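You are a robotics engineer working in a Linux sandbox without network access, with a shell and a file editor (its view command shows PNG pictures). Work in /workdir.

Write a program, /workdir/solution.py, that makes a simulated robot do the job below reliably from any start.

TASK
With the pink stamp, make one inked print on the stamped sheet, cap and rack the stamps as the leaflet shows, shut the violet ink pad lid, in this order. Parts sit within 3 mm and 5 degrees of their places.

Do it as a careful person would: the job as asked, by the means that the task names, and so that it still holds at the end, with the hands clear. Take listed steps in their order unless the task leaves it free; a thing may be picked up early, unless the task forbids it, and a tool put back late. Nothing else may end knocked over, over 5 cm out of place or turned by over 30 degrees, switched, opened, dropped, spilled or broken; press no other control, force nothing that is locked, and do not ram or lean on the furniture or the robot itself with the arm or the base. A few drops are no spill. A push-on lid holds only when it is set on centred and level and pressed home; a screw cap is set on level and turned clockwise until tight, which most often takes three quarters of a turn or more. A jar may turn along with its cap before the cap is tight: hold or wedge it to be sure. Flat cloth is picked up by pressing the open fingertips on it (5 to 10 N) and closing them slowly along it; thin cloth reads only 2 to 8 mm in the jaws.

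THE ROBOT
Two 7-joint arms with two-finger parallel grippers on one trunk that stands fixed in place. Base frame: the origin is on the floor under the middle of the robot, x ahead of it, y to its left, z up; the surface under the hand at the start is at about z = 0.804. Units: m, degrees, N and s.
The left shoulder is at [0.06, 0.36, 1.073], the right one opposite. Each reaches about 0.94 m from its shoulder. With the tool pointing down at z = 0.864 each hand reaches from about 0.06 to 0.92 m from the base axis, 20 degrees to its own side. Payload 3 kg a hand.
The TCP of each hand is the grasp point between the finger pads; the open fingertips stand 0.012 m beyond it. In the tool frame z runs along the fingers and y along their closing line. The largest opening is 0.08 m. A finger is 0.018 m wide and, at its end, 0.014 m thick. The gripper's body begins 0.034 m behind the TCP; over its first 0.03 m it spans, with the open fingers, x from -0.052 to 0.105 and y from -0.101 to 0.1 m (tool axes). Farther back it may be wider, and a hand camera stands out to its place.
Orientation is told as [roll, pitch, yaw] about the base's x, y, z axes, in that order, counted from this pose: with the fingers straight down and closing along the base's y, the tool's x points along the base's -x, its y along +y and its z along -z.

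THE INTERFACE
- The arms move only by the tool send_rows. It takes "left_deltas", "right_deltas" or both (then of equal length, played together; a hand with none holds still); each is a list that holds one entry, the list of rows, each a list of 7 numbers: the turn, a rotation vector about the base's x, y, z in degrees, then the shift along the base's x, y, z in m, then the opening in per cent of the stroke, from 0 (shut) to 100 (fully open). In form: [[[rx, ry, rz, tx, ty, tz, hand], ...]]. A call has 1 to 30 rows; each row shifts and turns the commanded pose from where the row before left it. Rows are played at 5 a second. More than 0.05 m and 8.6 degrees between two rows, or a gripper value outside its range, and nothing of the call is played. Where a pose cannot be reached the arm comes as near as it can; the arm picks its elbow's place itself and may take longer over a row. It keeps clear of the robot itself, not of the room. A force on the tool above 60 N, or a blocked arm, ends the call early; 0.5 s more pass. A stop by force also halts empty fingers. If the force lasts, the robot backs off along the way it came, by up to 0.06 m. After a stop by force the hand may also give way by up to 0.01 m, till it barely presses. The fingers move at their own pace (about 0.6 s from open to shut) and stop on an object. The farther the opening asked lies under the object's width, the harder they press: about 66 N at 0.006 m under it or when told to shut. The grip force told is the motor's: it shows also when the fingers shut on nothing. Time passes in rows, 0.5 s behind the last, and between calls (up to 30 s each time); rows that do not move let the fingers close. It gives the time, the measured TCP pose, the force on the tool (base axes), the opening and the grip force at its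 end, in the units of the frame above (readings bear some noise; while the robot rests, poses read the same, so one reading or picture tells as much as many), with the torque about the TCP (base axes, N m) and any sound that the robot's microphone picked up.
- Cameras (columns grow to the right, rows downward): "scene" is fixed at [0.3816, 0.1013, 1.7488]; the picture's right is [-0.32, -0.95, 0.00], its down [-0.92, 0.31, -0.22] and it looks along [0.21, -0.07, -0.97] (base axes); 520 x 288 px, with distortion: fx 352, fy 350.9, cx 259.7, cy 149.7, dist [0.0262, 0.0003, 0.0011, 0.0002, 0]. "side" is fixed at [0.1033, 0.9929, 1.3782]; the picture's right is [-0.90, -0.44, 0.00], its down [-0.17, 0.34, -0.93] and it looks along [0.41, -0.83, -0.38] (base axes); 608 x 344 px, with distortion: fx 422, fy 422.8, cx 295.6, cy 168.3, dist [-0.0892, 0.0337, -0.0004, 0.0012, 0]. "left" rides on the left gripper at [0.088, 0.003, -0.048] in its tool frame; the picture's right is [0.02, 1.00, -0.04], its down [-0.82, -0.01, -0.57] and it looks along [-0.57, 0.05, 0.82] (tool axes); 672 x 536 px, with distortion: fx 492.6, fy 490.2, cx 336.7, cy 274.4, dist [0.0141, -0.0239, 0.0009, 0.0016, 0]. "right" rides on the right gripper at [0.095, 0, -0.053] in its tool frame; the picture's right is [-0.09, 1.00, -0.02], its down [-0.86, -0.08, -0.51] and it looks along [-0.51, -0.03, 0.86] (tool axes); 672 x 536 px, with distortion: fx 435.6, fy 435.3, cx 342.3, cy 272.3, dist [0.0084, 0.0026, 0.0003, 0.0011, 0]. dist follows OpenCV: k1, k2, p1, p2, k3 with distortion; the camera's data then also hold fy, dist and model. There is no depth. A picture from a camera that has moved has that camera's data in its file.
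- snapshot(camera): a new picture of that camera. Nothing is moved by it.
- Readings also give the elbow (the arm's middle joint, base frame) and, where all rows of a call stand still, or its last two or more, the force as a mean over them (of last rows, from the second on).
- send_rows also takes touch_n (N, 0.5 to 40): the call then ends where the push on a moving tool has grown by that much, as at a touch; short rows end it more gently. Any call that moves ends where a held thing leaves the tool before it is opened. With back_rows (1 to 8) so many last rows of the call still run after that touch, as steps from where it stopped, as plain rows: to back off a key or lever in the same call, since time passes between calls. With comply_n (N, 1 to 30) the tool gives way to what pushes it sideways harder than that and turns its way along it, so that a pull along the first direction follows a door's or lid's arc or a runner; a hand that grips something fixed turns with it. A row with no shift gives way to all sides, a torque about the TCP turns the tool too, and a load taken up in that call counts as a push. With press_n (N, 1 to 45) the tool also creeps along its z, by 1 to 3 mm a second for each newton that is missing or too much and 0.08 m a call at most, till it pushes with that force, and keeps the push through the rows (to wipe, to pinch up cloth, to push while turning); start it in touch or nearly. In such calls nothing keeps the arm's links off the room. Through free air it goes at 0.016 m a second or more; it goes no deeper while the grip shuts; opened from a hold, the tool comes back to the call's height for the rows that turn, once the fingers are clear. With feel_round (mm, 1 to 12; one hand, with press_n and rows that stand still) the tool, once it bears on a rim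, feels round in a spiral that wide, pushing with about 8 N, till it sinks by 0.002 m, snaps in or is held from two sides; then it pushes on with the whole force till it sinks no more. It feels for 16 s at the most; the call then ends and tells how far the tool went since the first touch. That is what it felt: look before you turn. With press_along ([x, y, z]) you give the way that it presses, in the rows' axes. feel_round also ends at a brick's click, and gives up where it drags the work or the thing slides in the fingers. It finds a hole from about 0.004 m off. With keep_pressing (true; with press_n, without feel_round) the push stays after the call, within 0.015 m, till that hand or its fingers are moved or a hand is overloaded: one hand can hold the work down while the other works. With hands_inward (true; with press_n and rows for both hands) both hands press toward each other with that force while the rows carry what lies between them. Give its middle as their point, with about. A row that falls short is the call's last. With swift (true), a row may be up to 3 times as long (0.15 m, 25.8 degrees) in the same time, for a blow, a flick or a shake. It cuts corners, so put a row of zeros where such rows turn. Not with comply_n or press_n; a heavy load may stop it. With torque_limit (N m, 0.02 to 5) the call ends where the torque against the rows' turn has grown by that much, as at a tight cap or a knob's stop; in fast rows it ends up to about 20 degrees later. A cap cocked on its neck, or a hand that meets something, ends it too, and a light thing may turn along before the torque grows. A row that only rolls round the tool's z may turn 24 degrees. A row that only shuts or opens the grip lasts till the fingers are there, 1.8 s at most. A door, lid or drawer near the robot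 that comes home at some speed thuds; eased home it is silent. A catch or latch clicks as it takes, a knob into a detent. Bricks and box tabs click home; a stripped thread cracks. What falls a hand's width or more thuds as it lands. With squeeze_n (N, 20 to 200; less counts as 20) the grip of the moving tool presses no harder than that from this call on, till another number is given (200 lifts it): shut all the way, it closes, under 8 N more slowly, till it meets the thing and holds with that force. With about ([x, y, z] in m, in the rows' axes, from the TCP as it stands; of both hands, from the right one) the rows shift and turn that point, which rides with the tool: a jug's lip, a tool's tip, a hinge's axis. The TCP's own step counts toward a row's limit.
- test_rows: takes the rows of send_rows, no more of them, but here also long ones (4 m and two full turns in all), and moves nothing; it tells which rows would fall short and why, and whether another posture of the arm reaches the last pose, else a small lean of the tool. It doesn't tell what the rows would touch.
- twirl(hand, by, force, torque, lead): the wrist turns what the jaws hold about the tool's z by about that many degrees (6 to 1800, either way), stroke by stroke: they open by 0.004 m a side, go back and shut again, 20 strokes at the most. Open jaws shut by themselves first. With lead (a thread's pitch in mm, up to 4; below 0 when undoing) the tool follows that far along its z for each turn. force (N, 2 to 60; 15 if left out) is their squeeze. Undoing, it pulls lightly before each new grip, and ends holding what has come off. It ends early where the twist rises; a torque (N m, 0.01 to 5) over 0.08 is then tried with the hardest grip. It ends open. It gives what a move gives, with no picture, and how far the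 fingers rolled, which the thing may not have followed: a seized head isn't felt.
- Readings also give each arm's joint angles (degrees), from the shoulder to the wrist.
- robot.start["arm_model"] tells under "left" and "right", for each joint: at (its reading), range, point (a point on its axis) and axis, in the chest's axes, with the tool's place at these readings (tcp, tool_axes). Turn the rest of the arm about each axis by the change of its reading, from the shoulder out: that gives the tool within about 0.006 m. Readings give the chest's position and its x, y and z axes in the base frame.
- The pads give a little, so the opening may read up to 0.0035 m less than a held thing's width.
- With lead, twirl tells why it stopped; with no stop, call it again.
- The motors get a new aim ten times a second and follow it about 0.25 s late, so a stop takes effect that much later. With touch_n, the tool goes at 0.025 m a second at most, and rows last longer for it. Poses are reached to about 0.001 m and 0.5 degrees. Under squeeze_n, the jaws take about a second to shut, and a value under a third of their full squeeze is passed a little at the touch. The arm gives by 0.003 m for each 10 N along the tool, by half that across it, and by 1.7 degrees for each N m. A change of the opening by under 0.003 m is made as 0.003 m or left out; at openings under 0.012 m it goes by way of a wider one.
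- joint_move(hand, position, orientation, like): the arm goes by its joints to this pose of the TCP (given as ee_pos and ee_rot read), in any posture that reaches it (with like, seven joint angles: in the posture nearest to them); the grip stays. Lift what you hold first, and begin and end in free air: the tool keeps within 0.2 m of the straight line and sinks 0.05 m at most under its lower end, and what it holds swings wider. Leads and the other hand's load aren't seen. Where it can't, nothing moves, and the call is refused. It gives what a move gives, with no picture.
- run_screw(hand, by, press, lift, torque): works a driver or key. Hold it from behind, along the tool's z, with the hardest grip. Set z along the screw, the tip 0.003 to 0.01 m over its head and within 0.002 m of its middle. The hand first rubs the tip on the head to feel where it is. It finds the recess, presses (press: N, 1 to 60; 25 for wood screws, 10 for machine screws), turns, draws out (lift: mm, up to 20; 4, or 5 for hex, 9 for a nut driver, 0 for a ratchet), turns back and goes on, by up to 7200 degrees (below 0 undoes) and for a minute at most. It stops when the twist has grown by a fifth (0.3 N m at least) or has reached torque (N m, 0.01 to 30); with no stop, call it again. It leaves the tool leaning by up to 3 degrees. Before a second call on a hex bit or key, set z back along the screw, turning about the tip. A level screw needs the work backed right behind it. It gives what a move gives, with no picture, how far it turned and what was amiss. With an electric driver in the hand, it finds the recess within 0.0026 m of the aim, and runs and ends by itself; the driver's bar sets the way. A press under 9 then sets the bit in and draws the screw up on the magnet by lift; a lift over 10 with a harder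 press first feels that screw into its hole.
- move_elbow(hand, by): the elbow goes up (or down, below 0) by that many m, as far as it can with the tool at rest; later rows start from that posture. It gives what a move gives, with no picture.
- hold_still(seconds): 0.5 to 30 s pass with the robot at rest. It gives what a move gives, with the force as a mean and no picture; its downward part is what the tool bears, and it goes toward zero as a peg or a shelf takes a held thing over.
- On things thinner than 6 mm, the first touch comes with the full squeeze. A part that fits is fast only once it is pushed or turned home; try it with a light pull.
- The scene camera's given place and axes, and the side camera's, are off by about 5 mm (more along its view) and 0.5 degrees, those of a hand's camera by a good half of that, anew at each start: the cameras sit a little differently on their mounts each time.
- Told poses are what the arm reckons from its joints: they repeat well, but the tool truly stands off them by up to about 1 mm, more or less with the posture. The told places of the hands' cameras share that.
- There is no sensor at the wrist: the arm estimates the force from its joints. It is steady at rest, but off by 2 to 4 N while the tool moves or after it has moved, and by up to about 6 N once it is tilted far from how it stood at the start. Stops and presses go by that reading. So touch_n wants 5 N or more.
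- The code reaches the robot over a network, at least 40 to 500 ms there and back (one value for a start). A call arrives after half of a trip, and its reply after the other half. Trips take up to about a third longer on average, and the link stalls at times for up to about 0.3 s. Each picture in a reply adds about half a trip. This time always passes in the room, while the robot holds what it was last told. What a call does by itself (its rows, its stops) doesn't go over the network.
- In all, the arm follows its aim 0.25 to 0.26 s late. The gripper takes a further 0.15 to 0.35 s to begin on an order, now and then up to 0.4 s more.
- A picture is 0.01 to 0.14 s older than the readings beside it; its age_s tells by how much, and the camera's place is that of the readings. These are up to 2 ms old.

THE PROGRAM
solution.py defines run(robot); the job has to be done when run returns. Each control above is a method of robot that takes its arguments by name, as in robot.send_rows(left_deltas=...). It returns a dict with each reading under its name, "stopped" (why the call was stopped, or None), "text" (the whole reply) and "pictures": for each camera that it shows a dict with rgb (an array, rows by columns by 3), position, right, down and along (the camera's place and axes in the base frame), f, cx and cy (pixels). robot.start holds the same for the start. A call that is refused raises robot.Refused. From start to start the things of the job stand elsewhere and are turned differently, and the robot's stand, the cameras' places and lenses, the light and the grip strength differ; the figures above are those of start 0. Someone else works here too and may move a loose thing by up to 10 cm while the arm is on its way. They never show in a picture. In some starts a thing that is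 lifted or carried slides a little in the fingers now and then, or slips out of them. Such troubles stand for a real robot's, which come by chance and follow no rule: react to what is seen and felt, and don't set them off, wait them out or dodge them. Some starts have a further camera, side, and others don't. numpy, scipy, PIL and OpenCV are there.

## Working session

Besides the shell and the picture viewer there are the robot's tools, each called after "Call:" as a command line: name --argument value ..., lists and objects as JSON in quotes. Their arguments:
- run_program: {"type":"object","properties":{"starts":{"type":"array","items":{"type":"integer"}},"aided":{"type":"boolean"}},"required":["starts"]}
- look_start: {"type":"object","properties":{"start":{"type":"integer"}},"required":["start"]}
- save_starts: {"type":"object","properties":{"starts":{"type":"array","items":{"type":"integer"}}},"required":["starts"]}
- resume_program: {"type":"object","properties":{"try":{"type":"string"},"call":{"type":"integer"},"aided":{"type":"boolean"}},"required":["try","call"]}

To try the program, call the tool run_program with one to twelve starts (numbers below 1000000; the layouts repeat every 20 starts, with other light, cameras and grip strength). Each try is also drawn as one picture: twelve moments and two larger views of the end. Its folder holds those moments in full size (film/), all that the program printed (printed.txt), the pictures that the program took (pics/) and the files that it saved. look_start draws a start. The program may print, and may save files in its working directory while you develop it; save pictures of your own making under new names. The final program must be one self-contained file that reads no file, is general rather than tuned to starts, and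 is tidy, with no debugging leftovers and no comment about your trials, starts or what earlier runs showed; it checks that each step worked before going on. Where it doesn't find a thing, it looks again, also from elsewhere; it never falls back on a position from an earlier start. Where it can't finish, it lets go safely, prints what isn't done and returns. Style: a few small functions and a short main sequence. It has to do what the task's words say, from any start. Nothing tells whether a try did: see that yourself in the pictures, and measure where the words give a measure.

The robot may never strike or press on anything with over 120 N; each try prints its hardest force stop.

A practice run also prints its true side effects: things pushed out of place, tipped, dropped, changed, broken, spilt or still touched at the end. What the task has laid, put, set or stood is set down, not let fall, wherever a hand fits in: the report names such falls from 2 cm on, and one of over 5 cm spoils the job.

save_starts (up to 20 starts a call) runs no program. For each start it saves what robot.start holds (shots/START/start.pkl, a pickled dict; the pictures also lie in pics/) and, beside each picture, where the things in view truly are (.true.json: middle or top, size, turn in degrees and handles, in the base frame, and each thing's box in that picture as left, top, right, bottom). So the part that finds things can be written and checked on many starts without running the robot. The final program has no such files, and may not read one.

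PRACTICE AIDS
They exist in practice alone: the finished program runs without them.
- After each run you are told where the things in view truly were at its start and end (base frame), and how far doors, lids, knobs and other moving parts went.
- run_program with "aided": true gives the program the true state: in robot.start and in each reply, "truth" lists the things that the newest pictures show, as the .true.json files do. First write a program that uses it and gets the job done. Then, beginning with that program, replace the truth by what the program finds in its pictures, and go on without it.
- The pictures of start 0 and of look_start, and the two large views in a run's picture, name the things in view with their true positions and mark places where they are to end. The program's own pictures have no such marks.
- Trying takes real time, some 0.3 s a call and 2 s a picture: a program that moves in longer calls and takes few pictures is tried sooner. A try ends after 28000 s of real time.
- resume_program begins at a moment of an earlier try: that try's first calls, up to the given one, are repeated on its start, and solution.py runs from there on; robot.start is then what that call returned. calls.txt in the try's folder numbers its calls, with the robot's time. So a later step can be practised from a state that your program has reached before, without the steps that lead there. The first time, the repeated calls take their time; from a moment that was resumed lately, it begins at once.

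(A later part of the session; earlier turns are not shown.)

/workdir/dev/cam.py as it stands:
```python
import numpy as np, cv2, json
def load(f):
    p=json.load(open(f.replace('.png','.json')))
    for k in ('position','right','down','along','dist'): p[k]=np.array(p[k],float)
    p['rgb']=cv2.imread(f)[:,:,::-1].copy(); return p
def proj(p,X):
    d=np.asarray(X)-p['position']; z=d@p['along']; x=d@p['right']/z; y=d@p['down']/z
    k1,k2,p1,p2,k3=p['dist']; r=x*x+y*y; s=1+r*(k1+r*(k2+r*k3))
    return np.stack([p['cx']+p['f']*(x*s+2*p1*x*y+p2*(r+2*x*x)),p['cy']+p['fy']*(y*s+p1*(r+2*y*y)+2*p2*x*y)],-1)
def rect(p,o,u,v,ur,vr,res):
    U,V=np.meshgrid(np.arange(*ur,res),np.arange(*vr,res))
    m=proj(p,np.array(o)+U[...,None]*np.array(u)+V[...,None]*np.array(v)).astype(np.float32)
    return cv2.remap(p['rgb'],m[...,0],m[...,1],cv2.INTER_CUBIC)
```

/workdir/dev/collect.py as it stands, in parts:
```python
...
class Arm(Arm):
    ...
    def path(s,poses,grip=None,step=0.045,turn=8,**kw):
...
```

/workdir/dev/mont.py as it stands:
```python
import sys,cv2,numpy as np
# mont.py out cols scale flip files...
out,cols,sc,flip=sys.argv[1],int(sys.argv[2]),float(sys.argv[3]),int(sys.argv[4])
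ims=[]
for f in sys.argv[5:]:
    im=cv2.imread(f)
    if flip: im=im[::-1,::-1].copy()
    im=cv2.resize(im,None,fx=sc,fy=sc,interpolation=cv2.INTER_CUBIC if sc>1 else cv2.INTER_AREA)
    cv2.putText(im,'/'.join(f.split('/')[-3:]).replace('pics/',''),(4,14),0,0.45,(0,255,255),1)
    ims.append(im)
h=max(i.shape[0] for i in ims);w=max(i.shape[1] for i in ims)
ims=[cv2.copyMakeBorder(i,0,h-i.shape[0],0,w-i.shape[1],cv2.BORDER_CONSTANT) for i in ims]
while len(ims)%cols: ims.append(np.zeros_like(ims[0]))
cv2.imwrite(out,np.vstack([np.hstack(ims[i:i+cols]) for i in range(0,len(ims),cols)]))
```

```bash
cd /workdir; for d in runs/009*; do echo "== $d"; grep -v -e '^  rel' -e '^racked' -e '^gap' -e "\['heard: snap'\]" $d/log.txt | cut -c1-230 | awk '/^rack z/{printf "rz %.4f ",$3;next}{print}'; echo; done
```

```text
== runs/009_start1
short right [ 0.638 -0.232  0.905] [ 0.6372 -0.2324  0.8991]
  msg right 123.2 [ 0.4617 -0.0167  0.9838] 0.0159 ['the right tool went since the first touch: [0.0009, 0.013, -0.002]', 'stopped in row 5 (right hand): it sank and bears again, or is held from two']
MOVED set pink pink stamp [0.462, -0.001, 0.985] [0.47, 0.0, 0.824] 180 -61.0
MOVED set pink pink stamp cap [0.462, 0.013, 0.985] [0.47, 0.0, 0.81] 180 -16.0
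short left [0.47 0.   0.89] [0.4707 0.0104 0.8898]
rz 0.0589   msg left 214.6 [0.4626 0.0149 0.983 ] 0.0159 ['the left tool went since the first touch: [0.0013, -0.0065, -0.0007]', 'heard: snap', 'stopped in row 5 (left hand): it sank and bears again, or is held from two ']
rz 0.0576 short right [0.631 0.137 0.89 ] [0.6318 0.1269 0.8877]
  msg right 286.3 [ 0.4641 -0.0163  0.9854] 0.0157 ['the right tool went since the first touch: [0.0014, 0.006, -0.0006]', 'heard: snap', 'stopped in row 5 (right hand): it sank and bears again, or is held from two']
rz 0.0588 
== runs/009_start10
short right [ 0.778 -0.352  0.897] [ 0.7771 -0.3515  0.89  ]
  msg right 120.0 [ 0.465  -0.0179  0.9748] 0.0158 ['the right tool went since the first touch: [0.0032, 0.011, -0.0015]', 'stopped in row 5 (right hand): it sank and bears again, or is held from two']
  msg right 131.9 [ 0.4604 -0.099   0.9776] 0.0158 ['heard: thud']
MOVED set pink pink stamp [0.464, -0.002, 0.975] [0.467, 0.002, 0.813] 180 -53.0
MOVED set pink pink stamp cap [0.463, 0.015, 0.974] [0.505, 0.154, 0.802] 180 -41.0
short left [0.467 0.002 0.882] [0.4699 0.0112 0.8796]
rz 0.0490   msg right 229.0 [ 0.4589 -0.0203  0.9768] 0.016 ['the right tool went since the first touch: [0.0011, 0.0016, -0.0001]']
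  msg right 240.8 [ 0.4595 -0.0971  0.9777] 0.016 ['heard: thud']
short right [ 0.79542682 -0.02672513  0.917     ] [ 0.7912 -0.0237  0.9183]
rz 0.0460   msg right 307.8 [ 0.463  -0.0124  0.9772] 0.0158 ['the right tool went since the first touch: [0.0021, 0.0063, -0.0005]', 'heard: snap', 'stopped in row 5 (right hand): it sank and bears again, or is held from two']
rz 0.0594 
== runs/009_start12
short right [ 0.647 -0.331  0.9  ] [ 0.6457 -0.3312  0.8931]
MOVED set pink pink stamp [0.46, -0.009, 0.98] [0.47, -0.001, 0.819] 180 -58.0
MOVED set pink pink stamp cap [0.46, 0.005, 0.98] [0.47, -0.001, 0.805] 180 -31.0
rz 0.0571 LOST teal stamp 205.2 [0.6466, 0.0738, 0.9009] [-0.2, 0.2, -10.0]
   now None

== runs/009_start18
short right [ 0.738 -0.282  0.893] [ 0.7378 -0.282   0.8867]
  msg right 134.0 [ 0.4601 -0.0182  0.9708] 0.0163 ['the right tool went since the first touch: [0.0001, 0.0021, 0.0005]']
  msg right 146.6 [ 0.4603 -0.0971  0.9736] 0.0163 ['heard: thud']
short right [0.47  0.    0.838] [0.4704 0.003  0.8387]
cannot {'name': 'pink stamp', 'centre': [0.461, -0.001, 0.972], 'size': [0.024, 0.024, 0.032], 'yaw': -4.0, 'tilt': 90, 'foot_top_z': [0.956, 0.987]}

== runs/009_start19
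short right [ 0.625 -0.279  0.894] [ 0.624  -0.2796  0.8867]
  msg right 144.9 [ 0.4617 -0.0184  0.9717] 0.0156 ['the right tool went since the first touch: [0.0023, 0.0111, -0.0019]', 'stopped in row 5 (right hand): it sank and bears again, or is held from two']
  msg right 158.3 [ 0.4607 -0.1007  0.9743] 0.0156 ['heard: thud']
MOVED set pink pink stamp [0.463, -0.001, 0.972] [0.472, -0.001, 0.81] 180 -72.0
MOVED set pink pink stamp cap [0.463, 0.014, 0.972] [0.435, 0.038, 0.799] 0 -128.0
short left [ 0.472 -0.001  0.879] [0.4748 0.0095 0.8764]
rz 0.0538   msg left 258.5 [0.4614 0.0214 0.9737] 0.0156 ['the left tool went since the first touch: [0.0005, -0.0084, -0.0006]', 'stopped in row 5 (left hand): it sank and bears again, or is held from two ']
  msg left 271.9 [0.4601 0.1002 0.9733] 0.0156 ['heard: thud']
rz 0.0479 short right [0.712 0.065 0.879] [0.7129 0.0577 0.8777]
  msg right 346.0 [ 0.4623 -0.0175  0.9705] 0.0156 ['the right tool went since the first touch: [0.001, 0.0054, -0.0007]', 'stopped in row 5 (right hand): it sank and bears again, or is held from two']
  msg right 360.3 [ 0.4602 -0.1001  0.9747] 0.0156 ['heard: thud']
short left [ 0.463 -0.002  0.879] [0.4663 0.0086 0.8774]
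cannot {'name': 'cream stamp', 'centre': [0.463, -0.002, 0.97], 'size': [0.024, 0.024, 0.032], 'yaw': 180.0, 'tilt': 90, 'foot_top_z': [0.955, 0.986]}

== runs/009_start2
short right [ 0.795 -0.317  0.906] [ 0.7935 -0.3175  0.8987]
MOVED above pink stamp cap cream stamp [0.683, 0.013, 0.822] [0.62, 0.009, 0.822] 180 102.0
MOVED near pink stamp cap cream stamp [0.621, 0.008, 0.822] [0.616, 0.026, 0.822] 177 101.0
LOST pink stamp cap 131.3 [0.6265, 0.0493, 0.92] [-0.3, -0.3, 17.3]
   now {'name': 'pink stamp cap', 'centre': [0.624, 0.05, 0.811], 'size': [0.026, 0.026, 0.01], 'yaw': -80.0, 'tilt': 0, 'foot_top_z': [0.806, 0.816]}

== runs/009_start3
short right [ 0.617 -0.414  0.893] [ 0.6164 -0.4143  0.8885]
rz 0.0589 MOVED above teal stamp pink stamp [0.733, -0.028, 0.895] [0.635, 0.013, 0.861] 178 -69.0
MOVED above teal stamp pink stamp cap [0.732, -0.028, 0.882] [0.635, 0.013, 0.847] 178 -38.0
MOVED near teal stamp pink stamp [0.635, 0.013, 0.861] [0.628, -0.001, 0.844] 180 -67.0
MOVED near teal stamp teal stamp [0.63, 0.003, 0.809] [0.627, -0.003, 0.809] 180 80.0
MOVED near teal stamp pink stamp cap [0.635, 0.013, 0.847] [0.628, -0.001, 0.83] 180 -36.0
short left [ 0.553 -0.1    0.878] [ 0.5517 -0.0978  0.8762]
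  msg left 214.7 [0.4596 0.0123 0.9729] 0.0475 ['heard: thud']
rz 0.0548   msg right 287.5 [ 0.4335 -0.0065  0.9621] 0.0158 ['stops so far: 1, the hardest at 64 N', 'stopped in row 3 (right hand): the force on the tool passed its limit at 64']
  msg right 289.5 [ 0.4342 -0.0023  0.9625] 0.0158 ['stops so far: 1, the hardest at 64 N']
  msg right 307.0 [0.4363 0.0039 0.9633] 0.0158 ['the right tool went since the first touch: [0.0014, 0.0035, 0.0011]', 'stops so far: 1, the hardest at 64 N']
  msg left 308.2 [0.4547 0.0374 0.9647] 0.0482 ['heard: thud', 'stops so far: 1, the hardest at 64 N']
  msg left 309.2 [0.4544 0.0669 0.9649] 0.0482 ['stops so far: 1, the hardest at 64 N']
  msg left 310.1 [0.4546 0.0671 0.9647] 0.0482 ['stops so far: 1, the hardest at 64 N']
  msg left 313.5 [0.4548 0.1753 0.9937] 0.0482 ['stops so far: 1, the hardest at 64 N']
  msg left 316.8 [0.3746 0.3653 1.0336] 0.0482 ['stops so far: 1, the hardest at 64 N']
  msg right 319.9 [ 0.4601 -0.0971  0.9736] 0.0158 ['stops so far: 1, the hardest at 64 N']
  msg right 322.4 [ 0.6949 -0.115   0.9132] 0.0158 ['stops so far: 1, the hardest at 64 N']
  msg right 323.6 [ 0.6948 -0.1148  0.9135] 0.0158 ['stops so far: 1, the hardest at 64 N']
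  msg right 324.6 [ 0.6948 -0.1148  0.9135] 0.0158 ['stops so far: 1, the hardest at 64 N']
  msg right 326.7 [ 0.763  -0.1785  0.8613] 0.0158 ['stops so far: 1, the hardest at 64 N']
  msg right 328.0 [ 0.7627 -0.1784  0.8614] 0.0158 ['stops so far: 1, the hardest at 64 N']
  msg right 332.1 [ 0.7636 -0.1782  0.8296] 0.0158 ['stops so far: 1, the hardest at 64 N']
rz 0.0366   msg right 333.1 [ 0.7635 -0.1782  0.8296] 0.0277 ['stops so far: 1, the hardest at 64 N']
  msg right 334.4 [ 0.7632 -0.1785  0.8888] 0.0277 ['stops so far: 1, the hardest at 64 N']
  msg right 335.3 [ 0.7632 -0.1786  0.889 ] 0.0277 ['stops so far: 1, the hardest at 64 N']
  msg right 338.7 [ 0.3798 -0.337   1.044 ] 0.0277 ['stops so far: 1, the hardest at 64 N']

== runs/009_start4
short right [ 0.73  -0.239  0.9  ] [ 0.7291 -0.2396  0.8932]
  msg right 159.5 [ 0.4634 -0.0165  0.9784] 0.0163 ['the right tool went since the first touch: [0.0033, 0.0116, -0.0004]', 'stopped in row 5 (right hand): it sank and bears again, or is held from two']
  msg right 174.8 [ 0.4602 -0.1002  0.9802] 0.0163 ['heard: thud']
MOVED set pink pink stamp [0.463, -0.002, 0.978] [0.469, 0.0, 0.816] 180 -50.0
MOVED set pink pink stamp cap [0.462, 0.014, 0.977] [0.459, -0.057, 0.805] 180 -12.0
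short left [0.469 0.    0.885] [0.47   0.0104 0.8837]
rz 0.0492   msg left 290.7 [0.4612 0.0168 0.9774] 0.0158 ['the left tool went since the first touch: [-0.0006, -0.0121, -0.0024]', 'heard: snap', 'stopped in row 5 (left hand): it sank and bears again, or is held from two ']
rz 0.0587 short right [0.556 0.197 0.885] [0.5565 0.1867 0.8835]
  msg left 402.0 [0.4636 0.0204 0.9798] 0.0158 ['the left tool went since the first touch: [0.0011, -0.0011, 0.0007]']
  msg left 417.0 [0.459  0.0962 0.9801] 0.0161 ['heard: thud']
short left [0.75820449 0.06009554 0.92      ] [0.7568 0.0561 0.9204]
rz 0.0473 
== runs/009_start5
short right [ 0.766 -0.251  0.9  ] [ 0.7652 -0.2512  0.8931]
MOVED set pink pink stamp [0.46, -0.008, 0.98] [0.469, 0.0, 0.819] 180 -55.0
MOVED set pink pink stamp cap [0.46, 0.005, 0.98] [0.469, 0.0, 0.805] 180 -14.0
rz 0.0574 MOVED above teal stamp teal stamp [0.662, 0.15, 0.816] [0.681, 0.236, 0.816] 180 97.0
  msg left 253.1 [0.4609 0.0148 0.9767] 0.0158 ['the left tool went since the first touch: [0.0016, -0.0058, -0.0014]', 'heard: snap', 'stopped in row 5 (left hand): it sank and bears again, or is held from two ']
rz 0.0498 short right [0.602 0.2   0.885] [0.6042 0.1896 0.8828]
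  msg left 344.0 [0.4641 0.0133 0.979 ] 0.0158 ['the left tool went since the first touch: [0.0018, -0.0063, -0.0005]', 'heard: snap', 'stopped in row 5 (left hand): it sank and bears again, or is held from two ']
rz 0.0576 
== runs/009_start6
short right [ 0.71  -0.318  0.896] [ 0.7083 -0.3186  0.8893]
MOVED set pink pink stamp [0.461, -0.007, 0.977] [0.469, 0.0, 0.815] 180 -64.0
MOVED set pink pink stamp cap [0.461, 0.007, 0.978] [0.469, 0.0, 0.801] 180 12.0
short left [0.469 0.    0.881] [0.471  0.0038 0.8798]
rz 0.0584   msg left 204.1 [0.4673 0.0182 0.9738] 0.0164 ['the left tool went since the first touch: [0.0046, -0.0066, -0.0005]', 'stopped in row 5 (left hand): it sank and bears again, or is held from two ']
  msg left 216.2 [0.4604 0.0999 0.9762] 0.0164 ['heard: thud']
rz 0.0470 short right [0.59  0.139 0.881] [0.5912 0.1293 0.878 ]
  msg left 278.7 [0.4611 0.0147 0.9735] 0.016 ['the left tool went since the first touch: [0.0014, -0.0127, -0.0009]', 'heard: snap', 'stopped in row 5 (left hand): it sank and bears again, or is held from two ']
rz 0.0590 
```

```bash
cd /workdir; cat >> dev/cam.py <<'E'
import glob,pickle
def run_pics(d):
    M=pickle.load(open(d+'/meta.pkl','rb'))
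    F=sorted(f for f in glob.glob(d+'/pics/*.png') if ('left' in f or 'right' in f) and '/000_' not in f)
    for m,f in zip(M,F):
        assert m['side'] in f; m['file']=f
    return M
E
python3 - <<'E'
import sys,os; sys.path.insert(0,'dev')
from cam import *
fs=[]
for m in run_pics('runs/009_start3'):
    if m['tag'] in('hole pink','racked pink','above teal stamp'):
        r=m['read'];s=m['side'];print(m['tag'],s,r[s+'_ee_pos'],r[s+'_opening'],r[s+'_gripper_force'],m['truth']['pink stamp']['centre']);fs.append(m['file'])
fs=fs[:3]
for m in run_pics('runs/009_start12')[-1:]:
    r=m['read'];s=m['side'];print(m['tag'],s,r[s+'_ee_pos'],r[s+'_opening']);fs.append(m['file'])
os.system('python3 dev/mont.py v/a.png 4 0.6 1 '+' '.join(fs))
E
tail -5 runs/009_start12/log.txt | cut -c1-200; tail -8 runs/009_start12/calls.txt; ls runs/009_start12/film; python3 -c "
import cv2,numpy as np,glob
a=cv2.imread('v/a.png');b=cv2.imread(sorted(glob.glob('runs/009_start12/film/*'))[-1]);print(b.shape,cv2.imread('runs/009_start12/film.png').shape)"
```

```text
hole pink right [0.7297, -0.0321, 0.9135] 0.0158 66.6 [0.729, -0.033, 0.898]
racked pink right [0.7308, -0.0309, 0.9116] 0.0277 0.2 [0.733, -0.028, 0.895]
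above teal stamp right [0.6302, 0.0028, 0.8775] 0.0436 0.0 [0.635, 0.013, 0.861]
above teal stamp right [0.6272, -0.0031, 0.8779] 0.0436 0.1 [0.628, -0.001, 0.844]
near teal stamp left [0.6467, 0.0738, 0.8562] 0.044
  rel pink stamp [  0.2   0.7 -13.8] 180 0.0164
rack z 0.05709999999999993
racked {'name': 'pink stamp', 'centre': [0.746, 0.053, 0.904], 'size': [0.024, 0.024, 0.032], 'yaw': -58.0, 'tilt': 180, 'foot_top_z': [0.887, 0.92]} [0.74545637 0.05094171 0.8       ]
LOST teal stamp 205.2 [0.6466, 0.0738, 0.9009] [-0.2, 0.2, -10.0]
   now None
147 199.2 s send_rows
148 200.1 s send_rows
149 200.3 s snapshot
150 202.1 s send_rows
151 203.6 s send_rows
152 205.2 s send_rows
153 208.9 s hold_still
154 209.3 s snapshot
00_0s.png
01_18s.png
02_36s.png
03_47s.png
04_66s.png
05_83s.png
06_100s.png
07_120s.png
08_147s.png
09_164s.png
10_194s.png
11_209s.png
(400, 640, 3) (1000, 1280, 3)
```

View /workdir/v/a.png

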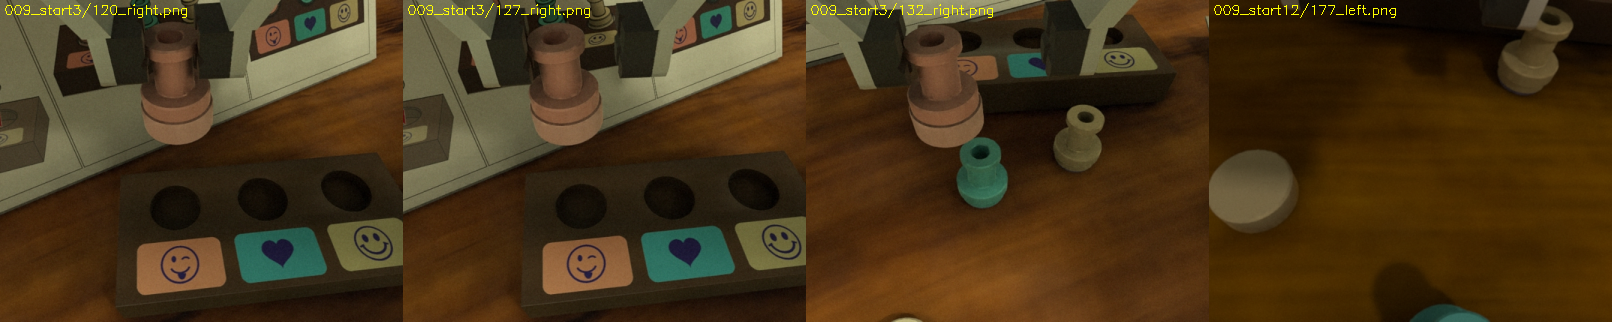

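View /workdir/runs/009_start12/film.png

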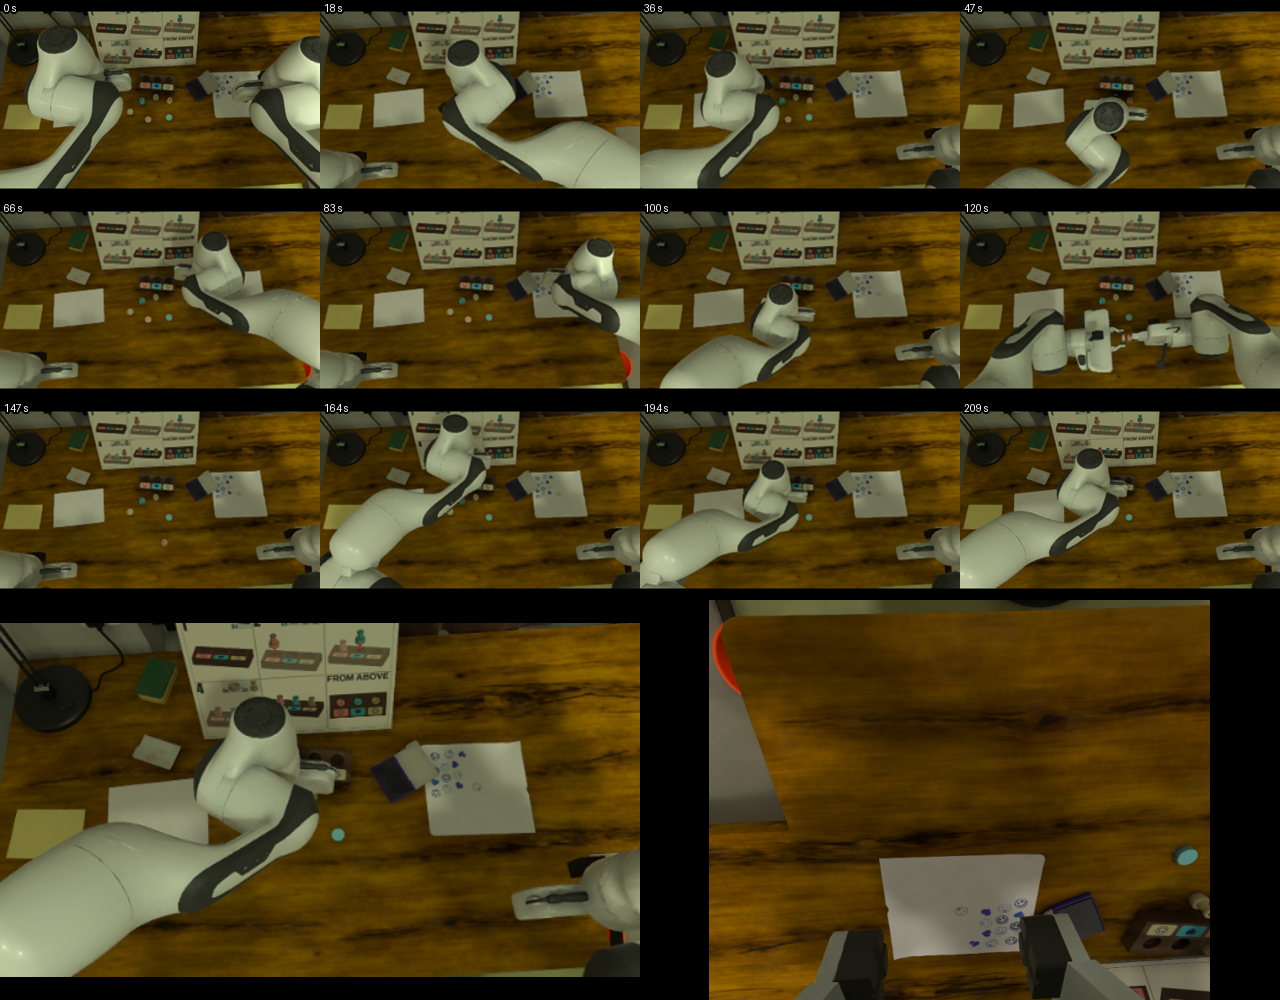

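```bash
cd /workdir && ls && cat dev/lib0.py && cat dev/cam.py
```

```text
dev
pics
runs
shots
solution.py
start0
tab.py
v
import numpy as np, cv2, pickle, json
from scipy.spatial.transform import Rotation as Rot
DOWN = np.diag([-1.,1.,-1.])
class Arm:
    def __init__(s, robot, side):
        s.robot=robot; s.side=side; s.last=robot.start; s.grip=100*min(1,robot.start[side+'_opening']/0.08)
    @property
    def pos(s): return np.array(s.last[s.side+'_ee_pos'])
    @property
    def rot(s): return Rot.from_euler('xyz', s.last[s.side+'_ee_rot'], degrees=True)
    @property
    def force(s): return np.array(s.last[s.side+'_ft_force'])
    def send(s, rows, **kw):
        s.last=s.robot.send_rows(**{s.side+'_deltas':[[[float(v) for v in r] for r in rows]]}, **kw)
        return s.last
    def rows(s,pos,rot=None,grip=None,step=0.045,turn=8):
        if grip is not None: s.grip=grip
        d=np.array(pos)-s.pos
        rv=np.zeros(3) if rot is None else (rot*s.rot.inv()).as_rotvec(degrees=True)
        n=int(max(1,np.ceil(np.linalg.norm(d)/step),np.ceil(np.linalg.norm(rv)/turn)))
        return [[*(rv/n),*(d/n),s.grip]]*n
    def move(s,pos,rot=None,grip=None,step=0.045,turn=8,**kw):
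        rows=s.rows(pos,rot,grip,step,turn)
        for i in range(0,len(rows),30):
            r=s.send(rows[i:i+30],**kw)
            if r['stopped']: break
        return r
    def rep(s,tag=''):
        l=s.last;h=s.side
        print(tag,'t',l['time_s'],l[h+'_ee_pos'],l[h+'_ee_rot'],'F',l[h+'_ft_force'],'T',l[h+'_torque'],'o',l[h+'_opening'],l[h+'_gripper_force'],'stop',l['stopped'],[ (k,l[k]) for k in l if 'sound' in k or 'heard' in k])
def E(r=0,p=0,y=0): return Rot.from_euler('xyz',[r,p,y],degrees=True)
def cam_in_tool(robot,side):
    st=robot.start;p=st['pictures'][side]
    R=Rot.from_euler('xyz',st[side+'_ee_rot'],degrees=True)
    return R.inv().apply(p['position']-np.array(st[side+'_ee_pos'])), R.inv().apply(p['along'])
def look_at(arm,target,dist,rot):
    c,a=cam_in_tool(arm.robot,arm.side)
    pos=np.array(target)-rot.apply(c+a*dist)
    r=arm.move(pos,rot)
    arm.rep('look %s'%np.round(pos,4))
    return r
def truth(r): return {t['name']:t for t in r['truth']}
def show(r,*names):
    T=truth(r)
    for n in names:
        t=T.get(n)
        print('    ',n,t and {k:t[k] for k in t if k in('centre','yaw','tilt','now','foot_top_z')})
def extra(r):
    return [l for l in r['text'].split('\n') if not l.startswith(('left','right','chest','time_s'))]
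def hold(a,n=2,grip=None,**kw):
    if grip is not None: a.grip=grip
    return a.send([[0,0,0,0,0,0,a.grip]]*n,**kw)
def fine(a,pos,rot,**kw):
    a.move(pos,rot,**kw); hold(a,1); return a.move(pos,rot)

class Arm(Arm):
    def __init__(s,robot,side):
        super().__init__(robot,side); s.cp=s.pos; s.cr=s.rot
    def send(s,rows,**kw):
        r=super().send(rows,**kw)
        for w in rows:
            s.cr=Rot.from_rotvec(w[:3],degrees=True)*s.cr; s.cp=s.cp+np.array(w[3:6])
        if r['stopped'] or 'press_n' in kw: s.cp=s.pos; s.cr=s.rot
        return r
    def path(s,poses,grip=None,step=0.045,turn=8,**kw):
        if grip is not None: s.grip=grip
        rows=[];p,q=s.cp,s.cr
        for pos,rot in poses:
            rot=q if rot is None else rot
            d=np.array(pos)-p; rv=(rot*q.inv()).as_rotvec(degrees=True)
            n=int(max(1,np.ceil(np.linalg.norm(d)/step),np.ceil(np.linalg.norm(rv)/turn)))
            rows+=[[*(rv/n),*(d/n),s.grip]]*n; p,q=np.array(pos),rot
        for i in range(0,len(rows),30):
            r=s.send(rows[i:i+30],**kw)
            if r['stopped']: break
        return r
    def move(s,pos,rot=None,grip=None,**kw): return s.path([(pos,rot)],grip,**kw)
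    def rep(s,tag=''):
        l=s.last;h=s.side
        print(tag,l[h+'_ee_pos'],l[h+'_ee_rot'],'F',l[h+'_ft_force'],'o',l[h+'_opening'],[e[:100] for e in extra(l)])
Z=np.array([0,0,1.])
def frame(z,y): return Rot.from_matrix(np.stack([np.cross(y,z),y,z],1)@DOWN)
import numpy as np, cv2, json
def load(f):
    p=json.load(open(f.replace('.png','.json')))
    for k in ('position','right','down','along','dist'): p[k]=np.array(p[k],float)
    p['rgb']=cv2.imread(f)[:,:,::-1].copy(); return p
def proj(p,X):
    d=np.asarray(X)-p['position']; z=d@p['along']; x=d@p['right']/z; y=d@p['down']/z
    k1,k2,p1,p2,k3=p['dist']; r=x*x+y*y; s=1+r*(k1+r*(k2+r*k3))
    return np.stack([p['cx']+p['f']*(x*s+2*p1*x*y+p2*(r+2*x*x)),p['cy']+p['fy']*(y*s+p1*(r+2*y*y)+2*p2*x*y)],-1)
def rect(p,o,u,v,ur,vr,res):
    U,V=np.meshgrid(np.arange(*ur,res),np.arange(*vr,res))
    m=proj(p,np.array(o)+U[...,None]*np.array(u)+V[...,None]*np.array(v)).astype(np.float32)
    return cv2.remap(p['rgb'],m[...,0],m[...,1],cv2.INTER_CUBIC)
import glob,pickle
def run_pics(d):
    M=pickle.load(open(d+'/meta.pkl','rb'))
    F=sorted(f for f in glob.glob(d+'/pics/*.png') if ('left' in f or 'right' in f) and '/000_' not in f)
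    for m,f in zip(M,F):
        assert m['side'] in f; m['file']=f
    return M
```

```bash
cd /workdir && sed -n '1,400p' dev/collect.py | sed -n '95,400p'; cat dev/mont.py; ls runs; ls runs/009_start1 runs/009_start1/pics | head -40
```

```text
        META.append(dict(tag=tag,side=a.side,truth=dict(T),read={k:r[k] for k in r if k not in('truth','pictures','text')}))
        pickle.dump(META,open('meta.pkl','wb'))
    held={}
    for a in (R,L):
        def wrap(a,f):
            def g(rows,**kw):
                r=f(rows,**kw)
                e=[x for x in extra(r) if 'as much as was asked' not in x]
                if e: P('  msg',a.side,r['time_s'],a.pos,r[a.side+'_opening'],[x[:75] for x in e])
                for b in list(held):
                    if r[b+'_opening']<0.008:
                        n=held.pop(b);P('LOST',n,r['time_s'],r[b+'_ee_pos'],r[b+'_ee_rot']);robot.hold_still(seconds=3);t=truth(robot.snapshot(camera='scene'));T.update(t);P('   now',t.get(n));raise Lost()
                return r
            return g
        a.send=wrap(a,a.send)
    def park(a):
        sg=1 if a is L else -1
        a.path([([*a.cp[:2],max(a.cp[2],z0+0.14)],None),([0.38,0.34*sg,z0+0.25],E())])
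    def go(a,p,q,grip=None):
        h=max(z0+0.11,min(a.cp[2],p[2]))
        w=[]
        if np.hypot(*(a.cp-p)[:2])>0.02: w=[([*a.cp[:2],max(h,a.cp[2])],None),([*p[:2],max(h,p[2])],q)]
        a.path(w+[(p,q)],grip)
        if np.linalg.norm(a.pos-p)>0.002: hold(a,3)
        if np.linalg.norm(a.pos-p)>0.003: P('short',a.side,p,a.pos);a.cp=a.pos;a.cr=a.rot
    def view(a,t,d,q,tag):
        c,al=cam_in_tool(robot,a.side);go(a,np.array([*t[:2],z0])-q.apply(c+al*d),q);snap(a,tag)
    def at(n): return np.array([*T[n]['centre'][:2],z0])
    park(L)
    for a,sg in((R,-1),(L,1)):
        for t,d,p,y in [((.66,.3*sg if sg<0 else .2),.42,5,0),((.66,.04*sg),.42,12,0),((.66,.02*sg),.32,-10,-65*sg),((.64,.02*sg),.32,0,55*sg),((.67,0),.28,-18,-10*sg)]:
            view(a,t,d,E(0,p,y),'survey')
        park(a)
    yaw=(T['wooden stamp stand']['yaw']+180)%180-90;q=E(0,0,yaw)
    def pick(a,n,h):
        for i in range(3):
            p=at(n);go(a,p+Z*0.085,q,55);snap(a,'above '+n)
            if np.linalg.norm(at(n)-p)>0.004: continue
            if T[n]['tilt'] not in(0,180) or ('cap' in n and T[n]['tilt']): P('cannot',T[n]);raise Lost()
            a.move(at(n)+Z*(h+0.025),q,step=0.015);snap(a,'near '+n)
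            if np.linalg.norm(at(n)-p)>0.004: continue
            a.move(at(n)+Z*h,q,step=0.005,touch_n=8);hold(a,1,0)
            if a.last[a.side+'_opening']>0.008: break
        held[a.side]=n
        a.move(a.cp+Z*0.07,step=0.02);snap(a,'held '+n);rel(a)
    def rel(a):
        t=T[held[a.side]];d=a.rot.inv().apply(np.array(t['centre'])-a.pos);P('  rel',t['name'],np.round(d*1e3,1),t['tilt'],a.last[a.side+'_opening']);return d
    def dab(p,h,f,tag):
        go(R,p+Z*0.1,q);snap(R,'before '+tag);R.move(p+Z*(h+0.04),step=0.02)
        R.move(p+Z*(h+0.02),step=0.002,touch_n=6);hold(R,4,press_n=f);R.move(R.cp+Z*0.01);R.move(p+Z*0.1,q,step=0.02);snap(R,'after '+tag);rel(R)
    st=T['wooden stamp stand']
    for k,col in enumerate(['pink','teal','cream']):
      try:
        n=col+' stamp'
        def hole():
            st=T['wooden stamp stand'];y=np.radians(st['yaw']);u=np.array([np.cos(y),np.sin(y),0]);return at('wooden stamp stand')+u*(k-1)*0.047+np.cross(Z,u)*0.0135
        far=lambda a,p:np.hypot(p[0]-.06,p[1]-(.36 if a is L else -.36))
        S,C=(R,L) if k==0 or max(far(R,hole()),far(L,at(n+' cap')))<max(far(L,hole()),far(R,at(n+' cap'))) else (L,R)
        pick(S,n,0.032)
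        if k==0:
            go(R,at('violet ink pad')+Z*0.1,q);snap(R,'pad')
            dab(at('violet ink pad'),0.0105,12,'ink');dab(at('stamped sheet'),0,14,'print')
        park(S);pick(C,n+' cap',0.0135)
        M=np.array([0.46,0,z0+0.18]);sg=1 if C is L else -1
        qS=E(90*sg,0,0);qC=E(0,90,0)*E(-90*sg,0,0)
        C.path([(M+[0,0.1*sg,0],E()),(M+[0,0.1*sg,0],E(-90*sg,0,0)),(M+[0,0.012*sg,0],qC)])
        S.path([(M-[0,0.2*sg,0],E(45*sg)),(M-[0,0.12*sg,0],qS),(M-[0,0.058*sg,0],qS)])
        snap(S,'mate '+col);snap(C,'mate '+col);rel(S);rel(C)
        d=np.subtract(T[n+' cap']['centre'],T[n]['centre']);d[1]-=0.025*sg
        S.move(S.cp+d);r=S.move(S.cp+[0,0.022*sg,0],step=0.002,touch_n=8)
        if 'snap' not in r['text']: r=hold(S,5,press_n=18,feel_round=3)
        P('gap',abs(r['left_ee_pos'][1]-r['right_ee_pos'][1]),r['left_ft_force'],r['right_ft_force'])
        del held[C.side];hold(C,1,60);C.move(C.cp+[0,0.03*sg,0]);snap(C,'capped '+col);held[C.side+'x']=None;del held[C.side+'x']
        C.path([(M+[0,0.15*sg,0.03],E(-90*sg,0,0))]);park(C)
        S.path([(M-[0,0.1*sg,0],E())])
        if far(S,hole())>0.795 and far(C,hole())<far(S,hole()):
            p=np.array([0.47,0,z0]);go(S,p+Z*0.045,q);S.move(p+Z*0.025,step=0.002,touch_n=6);del held[S.side];hold(S,1,55);S.move(p+Z*0.085);snap(S,'set '+col);park(S)
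            S=C;pick(S,n,0.035)
        go(S,hole()+Z*0.12,q);snap(S,'hole '+col);d=q.apply(rel(S));d[2]=0
        go(S,hole()-d+Z*0.068,q);r=S.move(hole()-d+Z*0.035,step=0.002,touch_n=6);P('rack z',S.pos[2]-z0)
        del held[S.side];hold(S,1,35);S.move(S.cp+Z*0.06,step=0.02);snap(S,'racked '+col);P('racked',T[n],hole());park(S)
      except Lost:
        break
import sys,cv2,numpy as np
# mont.py out cols scale flip files...
out,cols,sc,flip=sys.argv[1],int(sys.argv[2]),float(sys.argv[3]),int(sys.argv[4])
ims=[]
for f in sys.argv[5:]:
    im=cv2.imread(f)
    if flip: im=im[::-1,::-1].copy()
    im=cv2.resize(im,None,fx=sc,fy=sc,interpolation=cv2.INTER_CUBIC if sc>1 else cv2.INTER_AREA)
    cv2.putText(im,'/'.join(f.split('/')[-3:]).replace('pics/',''),(4,14),0,0.45,(0,255,255),1)
    ims.append(im)
h=max(i.shape[0] for i in ims);w=max(i.shape[1] for i in ims)
ims=[cv2.copyMakeBorder(i,0,h-i.shape[0],0,w-i.shape[1],cv2.BORDER_CONSTANT) for i in ims]
while len(ims)%cols: ims.append(np.zeros_like(ims[0]))
cv2.imwrite(out,np.vstack([np.hstack(ims[i:i+cols]) for i in range(0,len(ims),cols)]))
002_start0
003_start0
004_start0
005_start0
006_start0
006_start27
006_start48
007_start0
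008_start13
008_start14
009_start1
009_start10
009_start12
009_start18
009_start19
009_start2
009_start3
009_start4
009_start5
009_start6
runs/009_start1:
calls.txt
film
film.png
log.txt
meta.pkl
pics
printed.txt
solution.py

runs/009_start1/pics:
000_left.json
000_left.png
000_right.json
000_right.png
000_scene.json
000_scene.png
000_side.json
000_side.png
004_right.json
004_right.png
008_right.json
008_right.png
011_right.json
011_right.png
015_right.json
015_right.png
018_right.json
018_right.png
023_left.json
023_left.png
027_left.json
027_left.png
030_left.json
030_left.png
035_left.json
035_left.png
039_left.json
039_left.png
044_right.json
```

```bash
cd /workdir && python dev/mont.py v/a.png 3 0.9 1 $(ls runs/009_start1/pics/0{04,08,11,15,18,23,27,30,35}_*.png) && cat runs/009_start1/pics/004_right.json && python - <<'E'
import json
print(open('shots/1/pics/000_scene.true.json').read()[:5000] if __import__('os').path.exists('shots/1/pics/000_scene.true.json') else __import__('glob').glob('shots/1/*'))
E
```

```text
{"position": [0.4544, -0.3201, 1.1709], "right": [-0.0443, 0.9986, 0.0287], "down": [0.8716, 0.0246, 0.4897], "along": [0.4883, 0.0468, -0.8714], "f": 480.8, "cx": 341.4, "cy": 251.9, "fy": 481.4, "dist": [0.0516, -0.008, 0.0017, -0.0003, 0], "model": "radial", "age_s": 0.041}{"time_s": 0.0, "things": [{"name": "pink stamp", "centre": [0.619, 0.081, 0.821], "size": [0.024, 0.024, 0.032], "yaw": -62.0, "tilt": 180, "foot_top_z": [0.805, 0.837], "box": [277, 184, 288, 195]}, {"name": "stamped sheet", "centre": [0.638, -0.232, 0.805], "corners": [[0.742, -0.129, 0.805], [0.543, -0.124, 0.807], [0.532, -0.336, 0.805], [0.737, -0.344, 0.809]], "top_z": 0.809, "own_corners": [[0.543, -0.124, 0.807], [0.532, -0.336, 0.805], [0.737, -0.344, 0.809], [0.742, -0.129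, 0.805]], "lies_open": 1.0, "box": [103, 163, 202, 246]}, {"name": "wooden stamp stand", "centre": [0.733, 0.094, 0.817], "size": [0.156, 0.072, 0.024], "yaw": -94.0, "tilt": 0, "foot_top_z": [0.805, 0.829], "box": [256, 220, 325, 255]}, {"name": "teal stamp", "centre": [0.638, 0.196, 0.821], "size": [0.024, 0.024, 0.032], "yaw": 80.0, "tilt": 180, "foot_top_z": [0.805, 0.837], "box": [325, 190, 335, 201]}, {"name": "cream stamp", "centre": [0.631, 0.137, 0.821], "size": [0.024, 0.024, 0.032], "yaw": 91.0, "tilt": 180, "foot_top_z": [0.805, 0.837], "box": [300, 188, 311, 199]}, {"name": "pink stamp cap", "centre": [0.555, 0.178, 0.81], "size": [0.026, 0.026, 0.01], "yaw": -82.0, "tilt": 0, "foot_top_z": [0.805, 0.815], "box": [314, 159, 325, 170]}, {"name": "teal stamp cap", "centre": [0.562, 0.092, 0.81], "size": [0.026, 0.026, 0.01], "yaw": -90.0, "tilt": 0, "foot_top_z": [0.805, 0.815], "box": [280, 164, 291, 175]}, {"name": "cream stamp cap", "centre": [0.579, 0.246, 0.81], "size": [0.026, 0.026, 0.01], "yaw": -94.0, "tilt": 0, "foot_top_z": [0.805, 0.815], "box": [341, 168, 352, 179]}, {"name": "violet ink pad lid", "centre": [0.68, -0.067, 0.821], "handles": [[0.713, -0.033, 0.825]], "moves": "turns", "axis": [0.46, 0.89, 0.0], "pivot": [0.654, -0.054, 0.814], "now": 160.8, "shut_open": [0.0, 178.0], "box": [198, 199, 243, 234]}, {"name": "blank white sheet", "centre": [0.625, 0.441, 0.805], "corners": [[0.704, 0.339, 0.805], [0.694, 0.549, 0.805], [0.547, 0.543, 0.808], [0.556, 0.333, 0.809]], "top_z": 0.809, "own_corners": [[0.547, 0.543, 0.808], [0.556, 0.333, 0.809], [0.704, 0.339, 0.805], [0.694, 0.549, 0.805]], "lies_open": 1.0, "box": [380, 157, 476, 221]}, {"name": "violet ink pad", "centre": [0.627, -0.04, 0.81], "size": [0.088, 0.057, 0.01], "yaw": -117.0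, "tilt": 0, "foot_top_z": [0.805, 0.815], "box": [212, 178, 253, 215]}, {"name": "red ink pad lid", "centre": [0.776, 0.445, 0.817], "handles": [[0.756, 0.488, 0.817]], "moves": "turns", "axis": [-0.12, 0.99, 0.0], "pivot": [0.806, 0.448, 0.814], "now": -0.0, "shut_open": [0.0, 178.0], "box": [420, 235, 465, 266]}, {"name": "red ink pad", "centre": [0.776, 0.444, 0.81], "size": [0.088, 0.057, 0.01], "yaw": -83.0, "tilt": 0, "foot_top_z": [0.805, 0.815], "box": [419, 241, 464, 267]}]}
```

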